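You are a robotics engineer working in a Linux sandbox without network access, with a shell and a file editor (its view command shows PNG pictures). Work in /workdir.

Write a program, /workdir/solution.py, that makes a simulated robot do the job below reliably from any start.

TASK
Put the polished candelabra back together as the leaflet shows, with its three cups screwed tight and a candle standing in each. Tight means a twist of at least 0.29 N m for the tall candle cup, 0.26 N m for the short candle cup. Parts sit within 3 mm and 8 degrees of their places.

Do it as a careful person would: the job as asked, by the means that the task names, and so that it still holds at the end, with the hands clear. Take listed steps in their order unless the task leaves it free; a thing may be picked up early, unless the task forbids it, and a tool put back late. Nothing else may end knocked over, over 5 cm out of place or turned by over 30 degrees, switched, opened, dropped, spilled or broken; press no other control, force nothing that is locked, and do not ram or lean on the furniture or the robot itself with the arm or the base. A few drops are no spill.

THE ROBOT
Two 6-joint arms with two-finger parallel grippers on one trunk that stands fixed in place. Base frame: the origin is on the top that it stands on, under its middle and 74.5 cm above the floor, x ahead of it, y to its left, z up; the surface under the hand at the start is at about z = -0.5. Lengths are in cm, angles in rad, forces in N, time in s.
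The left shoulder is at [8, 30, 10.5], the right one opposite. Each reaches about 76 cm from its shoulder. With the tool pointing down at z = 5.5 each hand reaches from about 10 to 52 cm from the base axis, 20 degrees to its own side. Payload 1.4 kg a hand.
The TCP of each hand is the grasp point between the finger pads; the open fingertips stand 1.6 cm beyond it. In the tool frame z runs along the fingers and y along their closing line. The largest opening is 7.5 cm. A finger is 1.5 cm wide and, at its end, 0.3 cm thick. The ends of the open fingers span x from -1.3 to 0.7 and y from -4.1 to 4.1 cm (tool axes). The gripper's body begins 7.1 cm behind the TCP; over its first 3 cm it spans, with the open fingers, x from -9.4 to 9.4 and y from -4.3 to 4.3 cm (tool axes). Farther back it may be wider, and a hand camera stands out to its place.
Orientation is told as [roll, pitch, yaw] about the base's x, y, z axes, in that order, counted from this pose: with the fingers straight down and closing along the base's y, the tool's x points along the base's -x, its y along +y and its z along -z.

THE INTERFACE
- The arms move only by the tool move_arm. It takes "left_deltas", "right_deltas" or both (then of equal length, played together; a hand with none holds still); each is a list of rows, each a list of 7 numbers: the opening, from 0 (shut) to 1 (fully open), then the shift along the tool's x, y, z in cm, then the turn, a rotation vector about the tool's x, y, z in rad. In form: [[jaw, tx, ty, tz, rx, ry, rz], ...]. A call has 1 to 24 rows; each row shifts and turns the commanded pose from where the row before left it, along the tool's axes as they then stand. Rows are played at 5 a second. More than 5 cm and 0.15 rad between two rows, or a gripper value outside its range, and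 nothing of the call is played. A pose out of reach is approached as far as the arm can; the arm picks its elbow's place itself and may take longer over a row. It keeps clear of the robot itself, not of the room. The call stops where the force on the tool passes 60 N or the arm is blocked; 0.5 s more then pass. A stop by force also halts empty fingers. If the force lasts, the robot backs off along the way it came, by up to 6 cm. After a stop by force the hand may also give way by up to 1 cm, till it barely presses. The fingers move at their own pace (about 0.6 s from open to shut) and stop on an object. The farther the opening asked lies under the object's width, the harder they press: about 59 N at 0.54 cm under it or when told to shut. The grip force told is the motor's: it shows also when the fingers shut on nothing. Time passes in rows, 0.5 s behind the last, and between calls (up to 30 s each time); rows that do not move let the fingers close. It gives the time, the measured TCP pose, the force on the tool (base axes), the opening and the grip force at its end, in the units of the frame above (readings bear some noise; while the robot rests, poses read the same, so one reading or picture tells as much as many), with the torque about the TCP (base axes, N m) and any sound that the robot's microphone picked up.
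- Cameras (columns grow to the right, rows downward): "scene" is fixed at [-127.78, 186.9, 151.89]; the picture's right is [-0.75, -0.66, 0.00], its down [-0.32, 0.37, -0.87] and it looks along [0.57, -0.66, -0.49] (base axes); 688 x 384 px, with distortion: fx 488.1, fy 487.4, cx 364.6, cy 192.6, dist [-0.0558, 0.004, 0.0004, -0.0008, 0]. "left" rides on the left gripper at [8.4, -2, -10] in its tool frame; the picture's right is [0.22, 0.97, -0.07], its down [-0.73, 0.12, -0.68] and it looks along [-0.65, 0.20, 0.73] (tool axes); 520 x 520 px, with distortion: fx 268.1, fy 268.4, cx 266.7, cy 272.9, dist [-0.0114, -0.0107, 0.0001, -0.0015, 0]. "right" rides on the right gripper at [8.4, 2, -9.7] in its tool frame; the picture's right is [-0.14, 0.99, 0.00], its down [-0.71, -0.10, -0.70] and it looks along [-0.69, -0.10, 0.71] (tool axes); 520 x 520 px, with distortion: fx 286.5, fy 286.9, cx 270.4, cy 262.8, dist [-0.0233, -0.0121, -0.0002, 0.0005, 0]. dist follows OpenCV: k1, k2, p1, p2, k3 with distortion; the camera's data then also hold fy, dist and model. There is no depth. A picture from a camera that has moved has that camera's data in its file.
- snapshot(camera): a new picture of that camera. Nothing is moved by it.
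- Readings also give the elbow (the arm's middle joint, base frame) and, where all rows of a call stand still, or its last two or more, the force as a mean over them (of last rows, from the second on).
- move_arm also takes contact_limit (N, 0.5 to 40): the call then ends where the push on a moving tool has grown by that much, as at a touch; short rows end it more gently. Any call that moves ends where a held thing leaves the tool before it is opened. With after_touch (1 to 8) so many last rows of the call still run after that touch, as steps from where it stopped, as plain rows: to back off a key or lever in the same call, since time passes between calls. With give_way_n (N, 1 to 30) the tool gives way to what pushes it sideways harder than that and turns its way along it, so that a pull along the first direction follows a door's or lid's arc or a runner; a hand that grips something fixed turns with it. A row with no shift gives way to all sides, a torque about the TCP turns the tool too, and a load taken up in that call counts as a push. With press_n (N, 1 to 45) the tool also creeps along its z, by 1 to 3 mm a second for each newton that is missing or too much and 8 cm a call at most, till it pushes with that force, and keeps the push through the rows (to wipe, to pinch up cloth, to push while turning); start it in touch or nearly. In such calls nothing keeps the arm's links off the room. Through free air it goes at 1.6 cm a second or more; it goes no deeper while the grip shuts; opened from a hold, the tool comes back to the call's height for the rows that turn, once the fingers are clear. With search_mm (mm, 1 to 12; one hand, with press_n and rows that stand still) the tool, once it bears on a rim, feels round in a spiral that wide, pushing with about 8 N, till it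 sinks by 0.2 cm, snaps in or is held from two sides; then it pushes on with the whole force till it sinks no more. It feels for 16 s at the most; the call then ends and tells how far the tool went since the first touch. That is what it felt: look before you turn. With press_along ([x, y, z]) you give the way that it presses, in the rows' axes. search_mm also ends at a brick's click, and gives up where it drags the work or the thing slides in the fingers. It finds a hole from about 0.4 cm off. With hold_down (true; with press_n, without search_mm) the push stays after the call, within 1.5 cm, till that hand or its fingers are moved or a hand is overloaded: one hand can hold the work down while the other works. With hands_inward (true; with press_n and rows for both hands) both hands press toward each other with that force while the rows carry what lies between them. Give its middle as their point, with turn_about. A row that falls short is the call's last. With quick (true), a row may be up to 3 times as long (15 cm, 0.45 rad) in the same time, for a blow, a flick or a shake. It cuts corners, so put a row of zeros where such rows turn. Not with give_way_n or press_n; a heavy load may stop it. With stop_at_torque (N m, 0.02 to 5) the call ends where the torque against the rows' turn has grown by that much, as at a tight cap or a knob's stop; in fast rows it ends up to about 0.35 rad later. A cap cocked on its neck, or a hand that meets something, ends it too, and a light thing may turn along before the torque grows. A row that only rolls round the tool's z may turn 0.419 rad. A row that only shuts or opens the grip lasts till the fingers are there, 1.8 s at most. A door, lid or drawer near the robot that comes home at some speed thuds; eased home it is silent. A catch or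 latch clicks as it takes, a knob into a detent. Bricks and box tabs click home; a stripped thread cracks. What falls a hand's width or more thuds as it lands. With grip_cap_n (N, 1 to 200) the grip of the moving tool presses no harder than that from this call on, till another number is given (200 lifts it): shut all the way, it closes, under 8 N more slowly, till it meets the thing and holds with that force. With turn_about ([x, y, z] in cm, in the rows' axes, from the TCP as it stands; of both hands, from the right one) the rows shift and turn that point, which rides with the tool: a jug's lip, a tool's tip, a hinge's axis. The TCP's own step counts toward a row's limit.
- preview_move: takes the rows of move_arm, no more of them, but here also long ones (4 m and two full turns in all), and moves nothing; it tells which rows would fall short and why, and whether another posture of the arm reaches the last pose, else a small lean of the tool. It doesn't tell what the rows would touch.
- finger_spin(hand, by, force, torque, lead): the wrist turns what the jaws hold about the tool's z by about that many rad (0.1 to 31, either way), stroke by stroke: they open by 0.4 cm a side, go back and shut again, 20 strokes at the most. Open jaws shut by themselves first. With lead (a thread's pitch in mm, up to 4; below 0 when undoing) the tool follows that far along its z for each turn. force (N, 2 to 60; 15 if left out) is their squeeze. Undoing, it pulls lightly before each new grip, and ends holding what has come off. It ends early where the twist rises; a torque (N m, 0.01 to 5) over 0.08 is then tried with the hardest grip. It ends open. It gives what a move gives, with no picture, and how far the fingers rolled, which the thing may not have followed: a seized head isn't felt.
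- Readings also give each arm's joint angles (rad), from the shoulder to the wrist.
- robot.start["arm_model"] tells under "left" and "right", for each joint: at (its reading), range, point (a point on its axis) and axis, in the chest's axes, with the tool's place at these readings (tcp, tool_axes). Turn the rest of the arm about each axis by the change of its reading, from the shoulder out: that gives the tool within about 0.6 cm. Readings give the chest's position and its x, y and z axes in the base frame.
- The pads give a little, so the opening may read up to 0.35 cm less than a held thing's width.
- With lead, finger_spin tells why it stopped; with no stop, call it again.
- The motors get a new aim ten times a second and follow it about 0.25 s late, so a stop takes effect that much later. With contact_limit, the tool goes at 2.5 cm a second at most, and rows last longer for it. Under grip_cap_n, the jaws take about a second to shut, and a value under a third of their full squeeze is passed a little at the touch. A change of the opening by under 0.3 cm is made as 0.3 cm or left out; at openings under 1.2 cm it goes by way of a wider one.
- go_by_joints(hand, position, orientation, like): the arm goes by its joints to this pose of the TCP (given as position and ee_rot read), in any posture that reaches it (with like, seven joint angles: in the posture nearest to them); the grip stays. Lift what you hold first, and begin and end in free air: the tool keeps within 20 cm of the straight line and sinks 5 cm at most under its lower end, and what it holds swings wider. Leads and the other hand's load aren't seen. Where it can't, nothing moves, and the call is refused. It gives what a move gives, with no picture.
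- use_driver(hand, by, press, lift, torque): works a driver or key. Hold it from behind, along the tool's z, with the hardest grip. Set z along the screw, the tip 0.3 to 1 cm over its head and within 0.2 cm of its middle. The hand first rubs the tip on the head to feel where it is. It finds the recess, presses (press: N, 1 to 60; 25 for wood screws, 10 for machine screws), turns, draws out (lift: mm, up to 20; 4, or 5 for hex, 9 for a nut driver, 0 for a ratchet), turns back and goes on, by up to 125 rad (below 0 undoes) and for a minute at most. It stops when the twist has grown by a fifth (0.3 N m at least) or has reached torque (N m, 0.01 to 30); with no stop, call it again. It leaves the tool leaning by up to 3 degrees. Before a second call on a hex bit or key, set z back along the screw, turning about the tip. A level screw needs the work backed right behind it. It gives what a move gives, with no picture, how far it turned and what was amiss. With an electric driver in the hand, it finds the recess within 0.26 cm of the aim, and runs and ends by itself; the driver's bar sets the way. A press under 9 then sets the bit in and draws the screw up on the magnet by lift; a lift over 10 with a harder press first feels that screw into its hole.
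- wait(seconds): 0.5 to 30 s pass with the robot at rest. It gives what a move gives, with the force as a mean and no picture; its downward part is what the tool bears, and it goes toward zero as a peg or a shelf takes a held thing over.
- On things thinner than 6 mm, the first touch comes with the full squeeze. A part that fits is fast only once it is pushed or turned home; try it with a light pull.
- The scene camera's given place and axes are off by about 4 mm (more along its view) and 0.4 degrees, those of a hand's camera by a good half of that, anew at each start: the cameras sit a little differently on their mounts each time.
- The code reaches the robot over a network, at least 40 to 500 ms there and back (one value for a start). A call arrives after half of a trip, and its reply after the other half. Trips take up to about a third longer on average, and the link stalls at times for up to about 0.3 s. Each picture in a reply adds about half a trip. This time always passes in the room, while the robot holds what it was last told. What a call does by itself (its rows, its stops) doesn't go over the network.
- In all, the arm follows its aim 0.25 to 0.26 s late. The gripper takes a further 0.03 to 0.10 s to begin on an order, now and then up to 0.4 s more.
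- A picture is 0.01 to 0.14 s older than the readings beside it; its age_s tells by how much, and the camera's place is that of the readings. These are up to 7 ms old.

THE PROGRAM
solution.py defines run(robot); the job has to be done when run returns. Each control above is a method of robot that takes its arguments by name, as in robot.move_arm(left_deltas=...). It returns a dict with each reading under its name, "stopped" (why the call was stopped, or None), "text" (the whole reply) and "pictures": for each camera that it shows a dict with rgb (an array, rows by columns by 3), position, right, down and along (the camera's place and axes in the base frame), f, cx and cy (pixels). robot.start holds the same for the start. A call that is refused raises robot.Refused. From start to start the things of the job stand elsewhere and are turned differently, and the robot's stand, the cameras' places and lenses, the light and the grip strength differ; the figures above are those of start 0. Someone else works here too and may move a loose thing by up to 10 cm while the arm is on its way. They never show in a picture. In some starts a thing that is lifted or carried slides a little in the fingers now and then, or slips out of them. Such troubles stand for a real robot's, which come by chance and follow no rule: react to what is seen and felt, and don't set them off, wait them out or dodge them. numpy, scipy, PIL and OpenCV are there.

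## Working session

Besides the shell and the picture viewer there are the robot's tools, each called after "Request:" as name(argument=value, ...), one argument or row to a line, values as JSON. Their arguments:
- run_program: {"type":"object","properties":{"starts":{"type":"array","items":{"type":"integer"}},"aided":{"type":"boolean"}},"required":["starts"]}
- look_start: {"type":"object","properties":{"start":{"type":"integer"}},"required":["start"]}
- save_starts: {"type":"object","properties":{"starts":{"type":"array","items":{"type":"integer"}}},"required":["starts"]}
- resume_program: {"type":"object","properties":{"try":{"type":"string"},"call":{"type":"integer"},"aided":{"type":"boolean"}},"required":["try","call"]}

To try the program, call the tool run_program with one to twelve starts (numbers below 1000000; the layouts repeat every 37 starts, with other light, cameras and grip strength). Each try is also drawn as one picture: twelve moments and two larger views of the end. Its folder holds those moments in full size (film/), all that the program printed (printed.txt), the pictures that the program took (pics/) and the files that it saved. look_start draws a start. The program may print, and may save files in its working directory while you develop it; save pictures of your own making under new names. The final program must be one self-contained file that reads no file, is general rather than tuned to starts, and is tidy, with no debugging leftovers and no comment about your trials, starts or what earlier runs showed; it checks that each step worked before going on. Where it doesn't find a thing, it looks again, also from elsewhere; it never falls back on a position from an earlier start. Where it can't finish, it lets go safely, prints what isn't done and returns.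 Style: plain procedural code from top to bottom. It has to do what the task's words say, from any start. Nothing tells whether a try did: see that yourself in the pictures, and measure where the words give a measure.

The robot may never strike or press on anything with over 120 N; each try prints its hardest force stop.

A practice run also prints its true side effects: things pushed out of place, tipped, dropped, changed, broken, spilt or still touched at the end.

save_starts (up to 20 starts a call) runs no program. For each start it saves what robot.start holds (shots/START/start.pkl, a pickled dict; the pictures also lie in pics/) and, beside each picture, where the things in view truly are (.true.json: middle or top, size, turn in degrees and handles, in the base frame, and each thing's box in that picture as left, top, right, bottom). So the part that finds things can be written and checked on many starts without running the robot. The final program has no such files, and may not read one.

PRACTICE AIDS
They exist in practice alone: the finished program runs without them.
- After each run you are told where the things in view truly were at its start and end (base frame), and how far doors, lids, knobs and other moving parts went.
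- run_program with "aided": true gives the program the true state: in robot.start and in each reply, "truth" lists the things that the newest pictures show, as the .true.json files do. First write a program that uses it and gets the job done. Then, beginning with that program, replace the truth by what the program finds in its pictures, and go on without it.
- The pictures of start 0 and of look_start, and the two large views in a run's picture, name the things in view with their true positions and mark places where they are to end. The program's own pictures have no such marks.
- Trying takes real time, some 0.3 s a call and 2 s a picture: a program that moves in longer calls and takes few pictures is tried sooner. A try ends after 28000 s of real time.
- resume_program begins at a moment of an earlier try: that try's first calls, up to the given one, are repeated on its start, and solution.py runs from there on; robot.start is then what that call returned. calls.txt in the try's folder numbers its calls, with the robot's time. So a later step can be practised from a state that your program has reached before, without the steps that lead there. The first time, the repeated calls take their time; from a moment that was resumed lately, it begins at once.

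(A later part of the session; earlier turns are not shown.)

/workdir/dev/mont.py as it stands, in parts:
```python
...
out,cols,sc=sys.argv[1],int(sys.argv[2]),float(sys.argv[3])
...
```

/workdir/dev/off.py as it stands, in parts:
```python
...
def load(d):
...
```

```bash
cd /workdir/dev; cat > yaws.py <<'E'
import glob,pickle,sys,numpy as np
w=lambda x:(x+180)%360-180
for d in sorted(glob.glob('/workdir/runs/%s*'%sys.argv[1])):
    last={}; out=[]; y0=None; tag=None
    def line():
        a=last.get('arm'); 
        if a is None: return
        rel=lambda k:'%d'%w(last[k]-a) if k in last else '.'
        out.append('%s: foot %d arm %d | T %s Lp %s Lc %s Rp %s Rc %s'%(tag,w(last['foot']-y0),(a-y0+90)%180-90,*map(rel,('tall','panL','cupL','panR','cupR'))))
    for f in sorted(glob.glob(d+'/v/*.pkl')):
        v=pickle.load(open(f,'rb'))
        if v['tag']!=tag and tag in('arm','tall cup','right pan','left cup','right cup'): line()
        tag=v['tag']
        for t in v['truth'] or []:
            n=t['name']
            if n=='candelabra foot': last['foot']=t['yaw']; y0=t['yaw'] if y0 is None else y0; fy=t['centre'][1]
        for t in v['truth'] or []:
            n=t['name']
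            if t['centre'][2]<8 or y0 is None: continue
            s='L' if t['centre'][1]>fy else 'R'
            k={'scrolled arm':'arm','tall candle cup':'tall','drip pan':'pan'+s,'short candle cup':'cup'+s}.get(n)
            if k: last[k]=t['yaw']
    line(); print(d.split('/')[-1]); print('  '+'\n  '.join(out))
E
OMP_NUM_THREADS=1 python3 yaws.py 034; cat mont.py; ls ../runs/035_start172/pics | tail -5
```

```text
034_start118
  arm: foot 0 arm -1 | T . Lp . Lc . Rp . Rc .
  tall cup: foot -1 arm -3 | T 18 Lp . Lc . Rp . Rc .
  right pan: foot -1 arm -3 | T 18 Lp 143 Lc . Rp -76 Rc .
  left cup: foot -6 arm -8 | T 18 Lp 143 Lc 130 Rp -74 Rc .
  right cup: foot -5 arm -7 | T 19 Lp 143 Lc 130 Rp -74 Rc -159
  right candle: foot -5 arm -7 | T 19 Lp 143 Lc 130 Rp -74 Rc -159
034_start121
  arm: foot 0 arm -1 | T . Lp . Lc . Rp . Rc .
  tall cup: foot -1 arm -1 | T 42 Lp . Lc . Rp . Rc .
  right pan: foot -1 arm -1 | T 42 Lp -29 Lc . Rp 90 Rc .
  left cup: foot -12 arm -12 | T 42 Lp -29 Lc -155 Rp 102 Rc .
  right cup: foot -12 arm -12 | T 42 Lp -29 Lc -155 Rp 101 Rc 175
  right candle: foot -12 arm -12 | T 42 Lp -29 Lc -155 Rp 101 Rc 175
034_start124
  arm: foot 0 arm 2 | T . Lp . Lc . Rp . Rc .
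  tall cup: foot 1 arm 2 | T -3 Lp . Lc . Rp . Rc .
  right pan: foot 1 arm 2 | T -2 Lp 83 Lc . Rp -54 Rc .
  left cup: foot -6 arm -5 | T -2 Lp 83 Lc -112 Rp -49 Rc .
  right cup: foot -9 arm -8 | T -1 Lp 82 Lc -111 Rp -49 Rc -142
  right candle: foot -9 arm -8 | T -1 Lp 82 Lc -111 Rp -49 Rc -142
034_start148
  arm: foot 0 arm 0 | T . Lp . Lc . Rp . Rc .
  tall cup: foot -1 arm -1 | T -170 Lp . Lc . Rp . Rc .
  right pan: foot -1 arm -1 | T -170 Lp 124 Lc . Rp -75 Rc .
  left cup: foot -19 arm -19 | T -169 Lp 123 Lc 24 Rp -57 Rc .
  right cup: foot -19 arm -19 | T -169 Lp 123 Lc 25 Rp -57 Rc 103
  right candle: foot -19 arm -19 | T -169 Lp 123 Lc 25 Rp -57 Rc 103
034_start154
  arm: foot 0 arm 1 | T . Lp . Lc . Rp . Rc .
  tall cup: foot -2 arm -2 | T 36 Lp . Lc . Rp . Rc .
  right pan: foot -2 arm -2 | T 36 Lp 97 Lc . Rp -29 Rc .
  left cup: foot -7 arm -7 | T 36 Lp 97 Lc -54 Rp -23 Rc .
  right cup: foot -6 arm -6 | T 36 Lp 97 Lc -54 Rp -24 Rc 143
  right candle: foot -6 arm -6 | T 36 Lp 97 Lc -54 Rp -24 Rc 143
034_start160
  arm: foot 0 arm 1 | T . Lp . Lc . Rp . Rc .
  tall cup: foot 0 arm 0 | T 42 Lp . Lc . Rp . Rc .
  right pan: foot 0 arm 0 | T 42 Lp -52 Lc . Rp 141 Rc .
  left cup: foot -8 arm -9 | T 44 Lp -52 Lc 10 Rp 150 Rc .
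  right cup: foot -8 arm -8 | T 44 Lp -52 Lc 10 Rp 150 Rc -123
  right candle: foot -8 arm -8 | T 44 Lp -52 Lc 10 Rp 150 Rc -123
034_start163
  arm: foot 0 arm 1 | T . Lp . Lc . Rp . Rc .
  tall cup: foot 0 arm 0 | T -22 Lp . Lc . Rp . Rc .
  right pan: foot 0 arm 0 | T -22 Lp 3 Lc . Rp 48 Rc .
  left cup: foot -10 arm -10 | T -22 Lp 3 Lc 131 Rp 58 Rc .
  right cup: foot -10 arm -10 | T -21 Lp 3 Lc 131 Rp 58 Rc -139
  right candle: foot -10 arm -10 | T -21 Lp 3 Lc 131 Rp 58 Rc -139
034_start164
  arm: foot 0 arm 2 | T . Lp . Lc . Rp . Rc .
  tall cup: foot -4 arm -1 | T 70 Lp . Lc . Rp . Rc .
  right pan: foot -4 arm -1 | T 70 Lp 148 Lc . Rp -53 Rc .
  left cup: foot -14 arm -11 | T 71 Lp 147 Lc 77 Rp -44 Rc .
  right cup: foot -14 arm -11 | T 71 Lp 147 Lc 77 Rp -44 Rc -147
  right candle: foot -14 arm -11 | T 71 Lp 147 Lc 77 Rp -44 Rc -147
034_start165
  arm: foot 0 arm 1 | T . Lp . Lc . Rp . Rc .
  tall cup: foot 0 arm 1 | T -112 Lp . Lc . Rp . Rc .
  right pan: foot 0 arm 1 | T -111 Lp 122 Lc . Rp -83 Rc .
  left cup: foot -7 arm -6 | T -111 Lp 122 Lc 165 Rp -76 Rc .
  right cup: foot -8 arm -7 | T -110 Lp 122 Lc 165 Rp -76 Rc 123
  right candle: foot -8 arm -7 | T -110 Lp 122 Lc 165 Rp -76 Rc 123
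034_start166
  arm: foot 0 arm 1 | T . Lp . Lc . Rp . Rc .
  tall cup: foot 0 arm 1 | T 28 Lp . Lc . Rp . Rc .
  right pan: foot 0 arm 1 | T 28 Lp 132 Lc . Rp -154 Rc .
  left cup: foot -6 arm -5 | T 28 Lp 132 Lc 81 Rp -146 Rc .
  right cup: foot -5 arm -3 | T 28 Lp 132 Lc 81 Rp -147 Rc 88
  right candle: foot -5 arm -3 | T 28 Lp 132 Lc 81 Rp -147 Rc 88
034_start167
  arm: foot 0 arm 1 | T . Lp . Lc . Rp . Rc .
  tall cup: foot -1 arm 0 | T -67 Lp . Lc . Rp . Rc .
  right pan: foot -2 arm -1 | T -67 Lp -54 Lc . Rp 169 Rc .
  left cup: foot -16 arm -15 | T -67 Lp -54 Lc -135 Rp -176 Rc .
  right cup: foot -19 arm -18 | T -67 Lp -54 Lc -134 Rp -176 Rc -48
  right candle: foot -19 arm -18 | T -67 Lp -54 Lc -134 Rp -176 Rc -48
034_start168
  arm: foot 0 arm 1 | T . Lp . Lc . Rp . Rc .
  tall cup: foot 0 arm 1 | T 127 Lp . Lc . Rp . Rc .
  right pan: foot 0 arm 1 | T 127 Lp 69 Lc . Rp 74 Rc .
  left cup: foot -12 arm -12 | T 128 Lp 70 Lc 7 Rp 87 Rc .
  right cup: foot -12 arm -11 | T 128 Lp 69 Lc 7 Rp 78 Rc 51
  right candle: foot -12 arm -11 | T 128 Lp 69 Lc 7 Rp 78 Rc 51
import sys,cv2,glob,numpy as np
# usage: mont.py out cols scale files...
out,cols,sc=sys.argv[1],int(sys.argv[2]),float(sys.argv[3])
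ims=[]
for f in sys.argv[4:]:
    im=cv2.imread(f)
    if im.shape[0]==im.shape[1]: im=im[::-1,::-1].copy()
    im=cv2.resize(im,None,fx=sc,fy=sc,interpolation=cv2.INTER_CUBIC if sc>1 else cv2.INTER_AREA)
    cv2.putText(im,f.split('/')[-1][:-4],(4,14),0,0.5,(0,255,255),1)
    ims.append(im)
H=max(i.shape[0] for i in ims);W=max(i.shape[1] for i in ims)
rows=(len(ims)+cols-1)//cols
o=np.zeros((rows*H,cols*W,3),np.uint8)
for k,i in enumerate(ims): o[k//cols*H:k//cols*H+i.shape[0],k%cols*W:k%cols*W+i.shape[1]]=i
cv2.imwrite(out,o)
894_right.png
975_left.json
975_left.png
976_right.json
976_right.png
```

```bash
cd /workdir/dev; cat > yaws2.py <<'E'
import glob,pickle,sys,numpy as np
for d in sys.argv[1:]:
    prev=None;o=[]
    for f in sorted(glob.glob('/workdir/runs/'+d+'/v/*.pkl')):
        v=pickle.load(open(f,'rb'))
        if v['tag']!='left cup': continue
        for t in v['truth'] or []:
            if t['name']=='candelabra foot':
                s=(t['yaw'],tuple(t['centre'][:2]))
                if s!=prev: o.append((v['call'],s)); prev=s
    print(d,o)
E
python3 yaws2.py 034_start148 034_start167 034_start121 034_start164; grep -n "left cup" ../runs/034_start148/log.txt | head -5; awk '/SAVE left cup/,/SAVE right cup/' ../runs/034_start148/log.txt | tail -32 | cut -c1-260; sed -n '/^def twist(/,/^def start_thread/p;/^def screw_tight/,$p' src/k_mount.py
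```

```text
034_start148 [(489, (-94.0, (32.9, 3.3))), (573, (-94.0, (33.0, 3.3))), (658, (-95.0, (33.1, 3.4))), (744, (-106.0, (34.1, 3.0))), (801, (-110.0, (34.0, 3.1))), (820, (-112.0, (34.1, 3.0)))]
034_start167 [(470, (-92.0, (35.2, -3.4))), (551, (-93.0, (35.3, -3.4))), (565, (-93.0, (35.4, -3.4))), (649, (-94.0, (35.4, -3.4))), (711, (-103.0, (35.4, -3.2))), (731, (-106.0, (35.8, -3.2)))]
034_start121 [(512, (-84.0, (33.6, -0.5))), (549, (-85.0, (33.7, -0.5))), (563, (-85.0, (33.8, -0.5))), (684, (-93.0, (34.0, -0.2))), (703, (-95.0, (33.9, -0.1)))]
034_start164 [(470, (-96.0, (32.7, -4.1))), (600, (-97.0, (32.9, -4.1))), (667, (-101.0, (33.0, -3.9))), (710, (-106.0, (33.2, -3.7)))]
10:[38 86s c40] found left cup [14.8  24.77  1.05] [-0.33 -0.93  0.19]
55:[116 252s c64] found left cup [14.79 24.85  0.96] [-0.33 -0.92  0.19]
313:[483 800s c87] SAVE before left cup
314:[486 809s c97] plan left cup right [ 2.9  0.   0.8  2.9  0.4 -0.9  0. ] -4.6 here -1.8 slant 0.0 refused 0 (array([24.16, 20.81,  1.5 ]), array([-0.5 , -0.86,  0.14]))
316:[489 827s c97] pick look left cup 98 0.93 [-0.   -0.06 -0.02] [-0.7  0.3  0.9]
def twist(robot, hand, name, centre, span):
    """One clockwise stroke with a light push, in steps that shrink as the cup gets tight. Gives the angle turned."""
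    arm, angle = ARM[hand], 0.0
    p, R = arm['p'] - 0.2 * UP, arm['R']
    o = []  #dev
    while angle < span:
        step = min(np.clip((twist_missing(name)[-6:].min() + 0.05) / SEAT_STIFFNESS, 0.03, 0.28), span + 0.03 - angle)
        reply = follow(robot, hand, *spun(centre, p, R, [angle + step / 2, angle + step]))
        sure(reply)
        angle += step
        moment = np.cross(arm['p'] - centre, reply[hand + '_ft_force']) / 100
        TWISTS[name].append(reply[hand + '_ft_torque'][2] + moment[2])
        o.append(TWISTS[name][-1])  #dev
        if step < 0.2 and angle < span: log('   tighten %.2f %.2f felt %.2f' % (angle, -turn_vector(arm['R'] @ R.T)[2], o[-1]), rd(hand).split('lag')[1], '| helper', rd(OTHER[hand]).split('lag')[1].split(' T ')[0])  #dev
        if feels_tight(name):
            break
    log('  stroke %.2f of %.2f' % (angle, span), np.array(o), rd(hand).split('F')[1], '| helper', rd(OTHER[hand]).split('lag')[1].split(' T ')[0])  #dev
    return angle


def start_thread(robot, hand, name, centre):
def screw_tight(robot, name):
    """Screws a cup down till it feels tight in two grips running, while the other hand steadies the candelabra."""
    park_both(robot)
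    hand, grip, first, span, hold_turn, hold = plan_screwing(name)
    log('screw plan', hand, np.array([grip[TILT], first, span, hold_turn, hold[TILT]]))  #dev
    helper, width = OTHER[hand], grip[WIDTH] * THINGS[name]['size']
    hold_far_end(robot, helper, name, hold_turn, hold)
    p, R = grip_poses(THINGS[name], first, grip)
    travel(robot, hand, motor_angles(hand, p + 3 * UP, R), width + SPARE)
    cup, was_tight = see_cup(robot, name), False
    for stroke in range(int(45 / span) + 2):
        reach(robot, hand, *grip_poses(cup, first, grip), 0.15)
        close_on(robot, hand, cup, width)
        angle = twist(robot, hand, name, cup['p'], span)
        let_go(robot, hand)
        if was_tight and feels_tight(name):
            let_go(robot, helper)
            back_off(robot, hand, 3)
            back_off(robot, helper, 3)
            return
        was_tight = feels_tight(name)
        if stroke % 5 == 4 or twist_missing(name)[-1] < TIGHT / 2:
            cup = see_cup(robot, name)
        back = np.linspace(angle, 0, int(angle / 0.14) + 2)
        sure(follow(robot, hand, *spun(cup['p'], *grip_poses(cup, first, grip), back)))
    raise Trouble('the %s does not get tight' % name)
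```

```bash
cd /workdir/dev; awk '/SAVE before left cup/,/SAVE before right cup/' ../runs/034_start148/log.txt | grep -E "stroke|tighten|screw plan" | cut -c1-230; echo; awk '/SAVE before left cup/,/SAVE before right cup/' ../runs/034_start167/log.txt | grep -E "stroke|tighten|screw plan" | tail -14 | cut -c1-230
```

```text
[567 950s c112]   stroke 1.43 of 1.40 [ 0.05  0.08 -0.01  0.03  0.06  0.03]  [-0.3 -0.1  2.7] T [0.06 0.06 0.03] w 2.85 g 59 | helper  [0.12 0.03 0.17] F [-0.4  0.1 -0.4]
[571 959s c113] screw plan left [0.8  8.52 2.44 3.46 0.9 ]
[595 996s c114]   stroke 2.47 of 2.44 [0.04 0.05 0.01 0.02 0.04 0.03 0.06 0.05 0.04 0.07]  [-2.5  0.9  2.4] T [ 0.07 -0.2   0.05] w 2.83 g 59 | helper  [ 0.02 -0.05  0.1 ] F [-0.2 -1.   0.4]
[610 1018s c114]   stroke 2.47 of 2.44 [0.05 0.06 0.06 0.07 0.04 0.01 0.04 0.   0.07 0.01]  [0.2 0.4 1. ] T [0.06 0.15 0.01] w 2.85 g 59 | helper  [ 0.01 -0.05  0.1 ] F [-0.2  0.7  0.6]
[625 1041s c114]   stroke 2.47 of 2.44 [ 0.05  0.05  0.04  0.    0.04  0.04  0.06 -0.01  0.05  0.05]  [-2.  -0.1 -0.2] T [ 0.02 -0.11  0.04] w 2.80 g 59 | helper  [ 0.01 -0.05  0.1 ] F [-0.1  0.2 -0.3]
[640 1064s c115]   stroke 2.47 of 2.44 [0.02 0.02 0.04 0.04 0.04 0.07 0.06 0.02 0.04 0.02]  [-1.5  0.1  0.9] T [0.05 0.06 0.01] w 2.77 g 59 | helper  [ 0.01 -0.05  0.1 ] F [0.  0.  0.1]
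[655 1087s c115]   stroke 2.47 of 2.44 [0.03 0.03 0.05 0.04 0.04 0.06 0.01 0.05 0.03 0.07]  [2.  0.6 6.2] T [0.17 0.08 0.08] w 2.75 g 59 | helper  [ 0.02 -0.05  0.1 ] F [ 0.2  0.4 -0.7]
[672 1111s c115]   stroke 2.47 of 2.44 [0.04 0.06 0.01 0.03 0.06 0.06 0.07 0.06 0.06 0.09]  [2.4 6.6 6. ] T [-0.08  0.39  0.06] w 2.77 g 59 | helper  [-0.08 -0.06  0.1 ] F [-1.5 -0.7  1.3]
[688 1135s c115]   stroke 2.47 of 2.44 [0.11 0.08 0.07 0.09 0.08 0.07 0.07 0.11 0.08 0.12 0.12]  [ 7.   6.  11.8] T [0.14 0.64 0.13] w 2.75 g 59 | helper  [-0.15 -0.03  0.11] F [-0.9 -1.4  1.1]
[702 1157s c115]    tighten 2.02 1.96 felt 0.15  [1.15 0.47 0.15] F [2.9 6.4 7.2] T [-0.17  0.68  0.14] w 2.80 g 59 | helper  [-0.16 -0.04  0.12] F [-2.  -0.9  1.6]
[703 1158s c115]    tighten 2.21 2.17 felt 0.19  [1.29 0.42 0.17] F [3.8 8.  9.3] T [-0.23  0.59  0.15] w 2.80 g 59 | helper  [-0.16 -0.04  0.11] F [-0.2 -1.4  1.5]
[704 1159s c115]    tighten 2.40 2.37 felt 0.19  [1.35 0.4  0.15] F [ 5.   8.4 11.4] T [0.   0.5  0.15] w 2.80 g 59 | helper  [-0.17 -0.05  0.12] F [-1.6 -1.1  1.5]
[705 1161s c115]   stroke 2.47 of 2.44 [0.04 0.03 0.06 0.09 0.06 0.08 0.13 0.18 0.15 0.19 0.19 0.24]  [ 5.1  7.8 11.5] T [0.04 0.5  0.2 ] w 2.80 g 59 | helper  [-0.17 -0.05  0.12] F [-1.8 -1.8  2.6]
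[712 1174s c115]    tighten 0.16 0.14 felt 0.12  [0.09 0.09 0.01] F [-1.4 -0.6  2.3] T [ 0.   -0.19  0.12] w 2.75 g 59 | helper  [-0.05 -0.02  0.13] F [-0.6 -0.5  0.4]
[713 1175s c115]    tighten 0.32 0.30 felt 0.15  [0.12 0.23 0.01] F [-1.7 -1.4  2. ] T [ 0.07 -0.08  0.15] w 2.73 g 59 | helper  [-0.06 -0.01  0.13] F [-0.3 -0.8 -1.3]
[714 1176s c115]    tighten 0.48 0.46 felt 0.24  [ 0.12  0.34 -0.06] F [-1.5  0.1  4.2] T [ 0.05 -0.01  0.24] w 2.67 g 59 | helper  [-0.08 -0.    0.14] F [-0.3 -0.4  0.5]
[715 1178s c115]    tighten 0.64 0.60 felt 0.24  [ 0.21  0.35 -0.03] F [-0.4 -0.4  1.5] T [0.01 0.   0.24] w 2.65 g 59 | helper  [-0.1   0.02  0.14] F [-0.8  0.8  0.7]
[716 1179s c115]    tighten 0.80 0.75 felt 0.30  [0.37 0.45 0.01] F [-0.8  1.9 -0.4] T [-0.13 -0.09  0.3 ] w 2.62 g 59 | helper  [-0.21  0.05  0.16] F [ 0.  -0.2 -0.7]
[717 1180s c115]    tighten 0.93 0.87 felt 0.51  [0.55 0.51 0.04] F [ 2.2 -1.8 -0.4] T [ 0.19 -0.1   0.52] w 2.62 g 59 | helper  [-0.3   0.05  0.17] F [-2.3  0.  -0.2]
[718 1181s c115]    tighten 0.96 0.90 felt 0.37  [0.58 0.53 0.05] F [1.6 1.1 0.4] T [-0.01 -0.07  0.38] w 2.62 g 59 | helper  [-0.31  0.06  0.17] F [-2.3  0.5 -0.3]
[719 1183s c115]    tighten 0.99 0.93 felt 0.62  [0.59 0.57 0.03] F [ 0.9 -1.1  1.5] T [ 0.31 -0.01  0.62] w 2.62 g 59 | helper  [-0.32  0.06  0.18] F [-2.1  0.5  0.6]
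[720 1184s c115]    tighten 1.02 0.96 felt 0.40  [0.7  0.61 0.01] F [0.7 1.5 1.2] T [ 0.08 -0.18  0.41] w 2.62 g 60 | helper  [-0.41  0.07  0.21] F [-1.  -0.2 -0.8]
[721 1185s c115]    tighten 1.05 0.99 felt 0.43  [0.74 0.61 0.03] F [1.8 0.1 0.8] T [ 0.08 -0.1   0.44] w 2.62 g 59 | helper  [-0.46  0.08  0.23] F [-1.2 -0.3 -0.6]
[722 1186s c115]    tighten 1.08 1.02 felt 0.42  [0.81 0.65 0.05] F [ 0.6  1.9 -0.1] T [ 0.   -0.25  0.42] w 2.62 g 59 | helper  [-0.48  0.11  0.23] F [-2.1  0.6  0.1]
[723 1188s c115]    tighten 1.11 1.05 felt 0.19  [0.8  0.68 0.02] F [2.  1.8 0.9] T [-0.23 -0.08  0.21] w 2.58 g 59 | helper  [-0.48  0.11  0.23] F [-1.  -0.3 -0.1]
[724 1189s c115]    tighten 1.14 1.07 felt 0.33  [0.83 0.68 0.02] F [0.4 4.1 1. ] T [-0.31 -0.16  0.33] w 2.55 g 59 | helper  [-0.48  0.11  0.23] F [-2.1  0.2  0. ]
[725 1190s c115]    tighten 1.17 1.10 felt 0.45  [0.94 0.66 0.05] F [ 2.   1.5 -1.5] T [-0.2  -0.21  0.46] w 2.55 g 60 | helper  [-0.5   0.11  0.24] F [-2.   1.7  0. ]
[726 1192s c115]    tighten 1.22 1.18 felt -0.14  [0.73 0.72 0.05] F [1.3 3.8 1.1] T [-0.18 -0.03 -0.13] w 2.38 g 59 | helper  [-0.34 -0.05  0.11] F [-0.5 -2.3  2.5]
[727 1193s c115]    tighten 1.27 1.23 felt -0.03  [0.73 0.78 0.  ] F [-0.4  5.4  1.7] T [-0.16  0.01 -0.03] w 2.30 g 59 | helper  [-0.34 -0.05  0.11] F [-1.8 -2.5  1.5]
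[728 1194s c115]    tighten 1.32 1.28 felt 0.06  [0.75 0.89 0.02] F [0.6 5.2 5.5] T [-0.1   0.04  0.07] w 2.23 g 59 | helper  [-0.34 -0.06  0.11] F [ 0.  -1.5  1.8]
[729 1195s c115]    tighten 1.37 1.32 felt 0.16  [0.8  0.91 0.  ] F [-1.5  5.1  3.5] T [-0.03 -0.1   0.14] w 2.20 g 59 | helper  [-0.33 -0.06  0.11] F [-2.3 -1.5  1.4]
[730 1196s c115]    tighten 1.42 1.37 felt 0.17  [0.88 0.95 0.03] F [0.7 4.4 3.6] T [-0.03 -0.05  0.17] w 2.15 g 59 | helper  [-0.34 -0.06  0.11] F [-2.6 -2.3  2. ]
[777 1296s c121] screw plan left [0.8  8.8  2.44 3.74 1.3 ]
[790 1323s c122]    tighten 0.05 0.05 felt -0.24  [ 0.03 -0.03  0.11] F [-2.8  3.5  0.8] T [-0.28 -0.37 -0.21] w 2.77 g 58 | helper  [-0.07 -0.08 -0.12] F [0.6 0.4 0. ]
[792 1325s c122]    tighten 0.39 0.36 felt 0.38  [ 0.21 -0.04  0.15] F [ 1.7 -1.4  0.3] T [ 0.15 -0.04  0.37] w 2.75 g 59 | helper  [-0.12 -0.09 -0.11] F [-0.6 -0.2 -0.7]
[793 1327s c122]    tighten 0.48 0.45 felt 0.24  [ 0.26 -0.07  0.15] F [-0.1 -0.9 -0.2] T [-0.13 -0.11  0.24] w 2.75 g 59 | helper  [-0.14 -0.1  -0.1 ] F [ 0.3 -0.5  0.9]
[794 1328s c122]    tighten 0.57 0.54 felt 0.30  [ 0.25 -0.08  0.16] F [ 1.7 -2.2 -0.2] T [-0.02  0.07  0.29] w 2.75 g 59 | helper  [-0.18 -0.11 -0.1 ] F [-1.1 -0.5 -0.1]
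[795 1329s c122]    tighten 0.66 0.62 felt 0.40  [ 0.29 -0.12  0.15] F [ 1.5 -2.  -0.1] T [0.05 0.02 0.39] w 2.75 g 59 | helper  [-0.24 -0.13 -0.05] F [-2.4  0.7 -0.5]
[796 1330s c122]    tighten 0.74 0.69 felt 0.44  [ 0.29 -0.16  0.14] F [ 1.8 -2.1 -1. ] T [-0.08 -0.09  0.43] w 2.75 g 60 | helper  [-0.28 -0.12 -0.04] F [-1.4  1.2  0.3]
[797 1332s c122]    tighten 0.79 0.74 felt 0.67  [ 0.32 -0.19  0.15] F [ 0.3 -2.8 -2.3] T [ 0.12 -0.2   0.66] w 2.75 g 59 | helper  [-0.36 -0.1   0.01] F [-3.1  3.4  0. ]
[798 1333s c122]    tighten 0.82 0.77 felt 0.59  [ 0.39 -0.16  0.15] F [ 1.3 -3.5 -0.4] T [ 0.04 -0.17  0.58] w 2.75 g 59 | helper  [-0.43 -0.07  0.06] F [-3.3  2.  -0.6]
[798 1333s c122]   stroke 0.82 of 2.44 [-0.24  0.29  0.38  0.24  0.3   0.4   0.44  0.67  0.59]  [ 1.3 -3.5 -0.4] T [ 0.04 -0.17  0.58] w 2.75 g 59 | helper  [-0.43 -0.07  0.06] F [-3.3  2.  -0.6]
[806 1342s c123]    tighten 0.03 0.02 felt 0.24  [0.04 0.06 0.18] F [ 0.2 -1.5  2.5] T [0.13 0.08 0.23] w 2.75 g 59 | helper  [-0.42 -0.08  0.06] F [-3.1  1.1 -0.2]
[807 1344s c123]    tighten 0.06 0.04 felt 0.26  [0.12 0.12 0.13] F [-0.4 -1.6  2.6] T [ 0.01 -0.02  0.25] w 2.75 g 59 | helper  [-0.41 -0.08  0.06] F [-3.2  0.6  0.7]
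[808 1345s c123]    tighten 0.09 0.06 felt 0.33  [0.17 0.15 0.14] F [-1.3 -0.9  2.5] T [-0.08 -0.05  0.33] w 2.75 g 59 | helper  [-0.42 -0.08  0.06] F [-2.5  1.6 -0.2]
[809 1347s c123]    tighten 0.12 0.09 felt 0.19  [0.31 0.08 0.15] F [ 0.  -1.6  1.4] T [-0.21 -0.25  0.19] w 2.75 g 59 | helper  [-0.44 -0.06  0.08] F [-2.   1.7  0.3]
[810 1348s c123]    tighten 0.15 0.11 felt 0.29  [0.31 0.07 0.17] F [-0.4 -0.7  1.2] T [-0.03 -0.09  0.29] w 2.75 g 59 | helper  [-0.45 -0.06  0.09] F [-2.4  2.1 -0.3]
[811 1349s c123]    tighten 0.18 0.14 felt 0.33  [ 0.37 -0.    0.17] F [ 0.1 -0.9  1.2] T [-0.04 -0.24  0.33] w 2.75 g 59 | helper  [-0.48 -0.05  0.11] F [-2.7  2.  -0.9]
[812 1351s c123]    tighten 0.30 0.26 felt 0.80  [ 0.42 -0.07  0.21] F [ 0.7 -3.5  0.5] T [ 0.34 -0.12  0.79] w 2.77 g 59 | helper  [-0.58 -0.02  0.17] F [-5.   3.9 -0.5]
[813 1352s c123]    tighten 0.33 0.28 felt 0.65  [ 0.43 -0.09  0.2 ] F [ 1.7 -3.   0.4] T [0.23 0.19 0.64] w 2.77 g 59 | helper  [-0.61  0.03  0.17] F [-1.8  0.8  0.1]
[813 1352s c123]   stroke 0.33 of 2.44 [0.24 0.26 0.33 0.19 0.29 0.33 0.8  0.65]  [ 1.7 -3.   0.4] T [0.23 0.19 0.64] w 2.77 g 59 | helper  [-0.61  0.03  0.17] F [-1.8  0.8  0.1]

[705 970s c92]    tighten 2.17 2.12 felt 0.47  [ 1.24 -0.1   0.16] F [ 2.8 -2.  -0.2] T [0.12 0.37 0.5 ] w 2.88 g 57 | helper  [-0.98  0.07  0.04] F [-2.5  1.4  1.3]
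[706 971s c92]    tighten 2.20 2.15 felt 0.47  [ 1.24 -0.14  0.17] F [ 3.9 -1.   0.9] T [0.14 0.42 0.49] w 2.88 g 57 | helper  [-1.01  0.07  0.04] F [-2.5  1.9 -0.2]
[707 972s c92]    tighten 2.23 2.17 felt 0.52  [ 1.25 -0.14  0.15] F [ 2.9 -1.4  0.5] T [0.12 0.39 0.55] w 2.88 g 57 | helper  [-1.06  0.06  0.06] F [-2.4  1.8  0. ]
[708 973s c92]    tighten 2.26 2.21 felt 0.48  [ 1.28 -0.15  0.16] F [ 2.9 -1.7  0.8] T [0.14 0.38 0.51] w 2.88 g 57 | helper  [-1.11  0.06  0.07] F [-2.   1.3 -0.5]
[708 973s c92]   stroke 2.26 of 2.44 [0.08 0.02 0.05 0.03 0.03 0.05 0.34 0.45 0.28 0.32 0.36 0.43 0.57 0.41 0.66 0.42 0.43 0.44 0.76 0.47 0.47 0.52 0.48]  [ 2.9 -1.7  0.8] T [0.14 0.38 0.51] w 2.88 g 57 | helper  [-1.11  0.06  0.0
[717 988s c97]    tighten 0.03 0.01 felt 0.14  [ 0.35 -0.01  0.2 ] F [-0.7 -0.5  2.4] T [-0.03 -0.04  0.14] w 2.84 g 57 | helper  [-1.01  0.03  0.04] F [-0.9  0.7 -0.9]
[718 989s c97]    tighten 0.06 0.02 felt 0.28  [ 0.44 -0.02  0.18] F [ 0.2 -2.   3.4] T [-0.01 -0.01  0.27] w 2.84 g 57 | helper  [-1.02  0.04  0.05] F [-1.2  1.3  0.2]
[719 990s c97]    tighten 0.09 0.05 felt 0.28  [ 0.52 -0.17  0.2 ] F [0.5 0.4 2.8] T [-0.28  0.07  0.28] w 2.84 g 57 | helper  [-1.03  0.06  0.06] F [-2.6  0.8 -0.5]
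[720 992s c97]    tighten 0.12 0.07 felt 0.28  [ 0.64 -0.17  0.22] F [ 0.6 -1.5  0.9] T [-0.2  -0.03  0.28] w 2.84 g 57 | helper  [-1.05  0.06  0.06] F [-1.   1.1 -0.5]
[721 992s c97]    tighten 0.15 0.10 felt 0.36  [ 0.7  -0.23  0.25] F [ 1.4 -1.6 -0.3] T [-0.12 -0.15  0.36] w 2.84 g 57 | helper  [-1.1   0.08  0.04] F [-2.8  1.3  0. ]
[722 994s c97]    tighten 0.18 0.13 felt 0.42  [ 0.74 -0.26  0.24] F [ 0.5 -0.8  0.3] T [-0.14 -0.07  0.42] w 2.84 g 58 | helper  [-1.14  0.09  0.04] F [-3.3  0.8 -0.5]
[723 995s c97]    tighten 0.24 0.18 felt 0.59  [ 0.86 -0.3   0.24] F [ 1.5 -2.8  1.4] T [0.03 0.06 0.59] w 2.88 g 57 | helper  [-1.22  0.13  0.1 ] F [-2.7  1.5  0.5]
[724 996s c97]    tighten 0.27 0.21 felt 0.54  [ 0.81 -0.27  0.3 ] F [ 3.9 -3.6 -0.2] T [ 0.06 -0.03  0.54] w 2.92 g 57 | helper  [-1.23  0.13  0.1 ] F [-3.1  0.7 -0.5]
[724 996s c97]   stroke 0.27 of 2.44 [0.14 0.28 0.28 0.28 0.36 0.42 0.59 0.54]  [ 3.9 -3.6 -0.2] T [ 0.06 -0.03  0.54] w 2.92 g 57 | helper  [-1.23  0.13  0.1 ] F [-3.1  0.7 -0.5]
```

```bash
cd /workdir/dev; cat sub.py; grep -n "far_end" -r src wrap.py main.py mock.py; sed -n '/^def hold_far_end/,/^def see_cup/p' src/k_mount.py; sed -n '/^def mount/,/^def steps_left/p' src/l_run.py; cat mock.py | head -80
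```

```text
def sub(f,a,b):
    f='/workdir/dev/src/'+f if '/' not in f else f
    s=open(f).read(); assert s.count(a)==1,(f,a,s.count(a)); open(f,'w').write(s.replace(a,b))
def subdef(f,name,new):
    import re
    f='/workdir/dev/src/'+f if '/' not in f else f
    s=open(f).read(); m=re.search(r'^def %s\(.*?(?=^\S|\Z)'%name,s[0:].replace('def %s('%name,'def %s('%name),re.S|re.M)
    i=s.index('def %s('%name); m=re.compile(r'^\S',re.M).search(s,s.index('\n',i)+1); j=m.start() if m else len(s)
    open(f,'w').write(s[:i]+(new.strip('\n')+'\n\n\n' if new.strip() else '')+s[j:])
src/k_mount.py:130:def far_end(name, helper):
src/k_mount.py:142:        handle, part = far_end(name, helper)
src/k_mount.py:208:def hold_far_end(robot, helper, name, around, grip):
src/k_mount.py:210:    p, R = grip_poses(far_end(name, helper)[0], around, grip)
src/k_mount.py:214:        reach(robot, helper, *grip_poses(far_end(name, helper)[0], around, grip), 0.1)
src/k_mount.py:215:    close_on(robot, helper, far_end(name, helper)[0], width)
src/k_mount.py:235:    hold_far_end(robot, helper, name, hold_turn, hold)
def hold_far_end(robot, helper, name, around, grip):
    width = grip[WIDTH] * THINGS['arm']['size']
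    p, R = grip_poses(far_end(name, helper)[0], around, grip)
    travel(robot, helper, motor_angles(helper, p + HOVER * UP, R), width + SPARE)
    for _ in range(2):
        check_candelabra([take_view(robot, helper)])
        reach(robot, helper, *grip_poses(far_end(name, helper)[0], around, grip), 0.1)
    close_on(robot, helper, far_end(name, helper)[0], width)


def see_cup(robot, name):
def mount(robot, name):
    DEV['tag'] = name; save('before ' + name)  #dev
    if name not in THINGS:
        raise Trouble('no %s was found' % STEPS[name][0])
    if name not in MOUNTED:
        hand = fetch(robot, name)
        put_on(robot, hand, name)
        centre, HELD[hand] = held_thing(hand)['p'], None
        note_mounted(name)
        if name in TWISTS:
            with suppress(NoWay):
                park(robot, OTHER[hand])
            start_thread(robot, hand, name, centre)
        let_go(robot, hand)
        back_off(robot, hand)
    if name in TWISTS:
        save('before screwing ' + name)  #dev
        screw_tight(robot, name)
        TIGHTENED.add(name)
        print('The %s is tight at %.2f N m.' % (name, TWISTS[name][-1] - np.median(TWISTS[name])))
    check_seated(robot, name)


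def steps_left():
# whole job with a perfect robot and perfect sight, on made-up layouts: mock.py seed...
exec(open('/workdir/dev/off.py').read())
import json,traceback
L=[]; log=lambda *a:L.append(a); save=shot=lambda *a:0; rd=lambda *a:'lag F T  T '; truth=lambda *a:''
class Robot:
    class Refused(Exception): pass
    def __init__(s): s.pose={h:forward(h,mirrored(h,PARK))[:2] for h in SIDE}; s.w={h:7.5 for h in SIDE}
    def reply(s):
        r={'stopped':None,'text':''}
        for h,(p,R) in s.pose.items(): r.update({h+'_position':p,h+'_ee_rot':Rotation.from_matrix(R@DOWN).as_euler('xyz'),h+'_gripper_width':s.w[h],h+'_joint angles':0,h+'_ft_force':np.zeros(3),h+'_ft_torque':np.zeros(3)})
        return r
    def move_arm(s,**k):
        for h in SIDE:
            for row in k.get(h+'_deltas',[]):
                p,R=s.pose[h]; s.pose[h]=p+R@row[1:4],R@turn(row[4:])
                if row[0]: s.w[h]=row[0]*7.5
        return s.reply()
    def go_by_joints(s,**k): return s.reply()
def is_allowed(*a): return True
def close_on(robot,hand,thing,width): robot.w[hand]=width; set_jaws(robot,hand,0.)
def take_view(robot,hand):
    a=ARM[hand]; return dict(n=0,tool=(a['p'],a['R']),p=camera_pose(hand,a['p'],a['R'],ERROR[hand])[0])
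def find_again(t,*a):
    t=dict(t)
    if t['kind'] in ON_EDGE and .05<t['R'][2,2]<.7 and not any(HELD.values()): t=resting(t['kind'],swing(t['R'][:,2],UP)@t['R'],np.r_[middle_of(t)[:2],THINGS['board']['p'][2]],t['size'])
    return t,.9
def fit(t,*a,**k): return dict(t)
def pinpoint(t,*a): return dict(t),np.zeros((2,3))
def lower(robot,hand,p,R): glide(robot,hand,p,R)
def feels_tight(name): return len(TWISTS[name])>25
def layout(s):
    T={}
    for f in glob.glob('/workdir/shots/%d/pics/*.true.json'%s):
        j=json.load(open(f))
        for t in j if isinstance(j,list) else j['things']: T[t['name'],tuple(t['centre'])]=t
    return list(T.values())
def setup(seed):
    g=np.random.default_rng(seed); rs=sorted(glob.glob('/workdir/runs/02[79]_start??')); r=rs[g.integers(len(rs))]
    state(r.split('/')[-1],min(int(f.split('_')[-1][:-4]) for f in glob.glob(r+'/state_*'))); TIGHTENED.clear(); SHUNNED.clear(); HELD.update(left=None,right=None)
    while True:
        T=layout(g.integers(27))
        if sum(t['name'] in KIND for t in T)==11: break
    tb=[t for t in T if t['name']=='green project board'][0]; size=tb['size'][0]/66.9; z=THINGS['board']['p'][2]
    while True:
        b=make_thing('board',[g.uniform(29.5,39),g.uniform(-13,15) if g.random()<.6 else g.uniform(15,40),z],about(2,np.radians(g.uniform(-105,-75))),size)
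        THINGS.update(board=b,ground=dict(b,kind='ground'),fence=dict(b,kind='fence',size=1.),foot=dict(b,kind='foot'),leaflet=make_thing('leaflet',to_world(b,[g.uniform(-4,12),18.4,-.85]),b['R']))
        for n in STEPS: THINGS.pop(n,None)
        ok=True
        for t in sorted(T,key=lambda t:-t['centre'][1]):
            k=KIND.get(t['name'],'foot')
            if k=='foot': continue
            c=b['p']+b['R']@((np.array(t['centre'])-tb['centre'])@about(2,np.radians(tb['yaw'])))
            c[2]=z-.85*(np.abs(to_local(b,c)[:2])>BOARD_HALF).any()
            lean=min(RESTS[k],key=lambda l:abs(l-t['tilt']))
            th=resting(k,b['R']@about(2,np.radians(t['yaw']-tb['yaw']) if k=='arm' else g.uniform(0,7))@about(1,np.radians(lean)),c,size)
            ok&=distance_to(STAND,c[None])[0]>3 and c[0]>3
            THINGS[[n for n in STEPS if STEPS[n][0]==k and n not in THINGS][0]]=th
        if ok: break
    robot=Robot(); note_readings(robot.reply())
    for h,a in ARM.items(): a.update(aim=robot.pose[h],opening=7.5,sag=np.zeros(6),claims=[])
    for n in TWISTS: TWISTS[n]=[.03]*3
    return robot,b
if sys.argv[0].endswith('mock.py'):
  for seed in map(int,sys.argv[1:]):
    robot,b=setup(seed); L.clear(); t0=time.process_time(); o=[]
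    try:
        n='look'; nv=len(look_around(robot,1)); o+=['views %d'%nv]*(nv<14)
        for n in STEPS:
            L.clear(); mount(robot,n)
            if 'cup' in n: f=with_load('foot'); note_with_load('foot',dict(f,R=about(2,-.06)@f['R']))
            for l in L:
                if l[0]=='plan' and float(l[4].split()[0])<-7: o.append('%s plan %s'%(n,l[4]))
                if l[0]=='screw plan' and l[2][2]<1: o.append('%s span %.1f'%(n,l[2][2]))
            w=[l[0].split() for l in L if l[0].startswith('watch')][-1]
            if float(w[2])>30.1 or abs(float(w[4]))>.6 or float(w[6])>.7: o.append(n+' watch '+' '.join(w[2::2]))
        park_both(robot)
    except Trouble as e: o.append('FAIL %s: %s %s'%(n,e,[f.name for f in traceback.extract_tb(e.__traceback__)][2:]))
    print(seed,b['p'][:2].round(),'%.0f'%np.degrees(heading(b['R'][:,0])),'%.0fs'%(time.process_time()-t0),*o,sep=' | ',flush=True)
```

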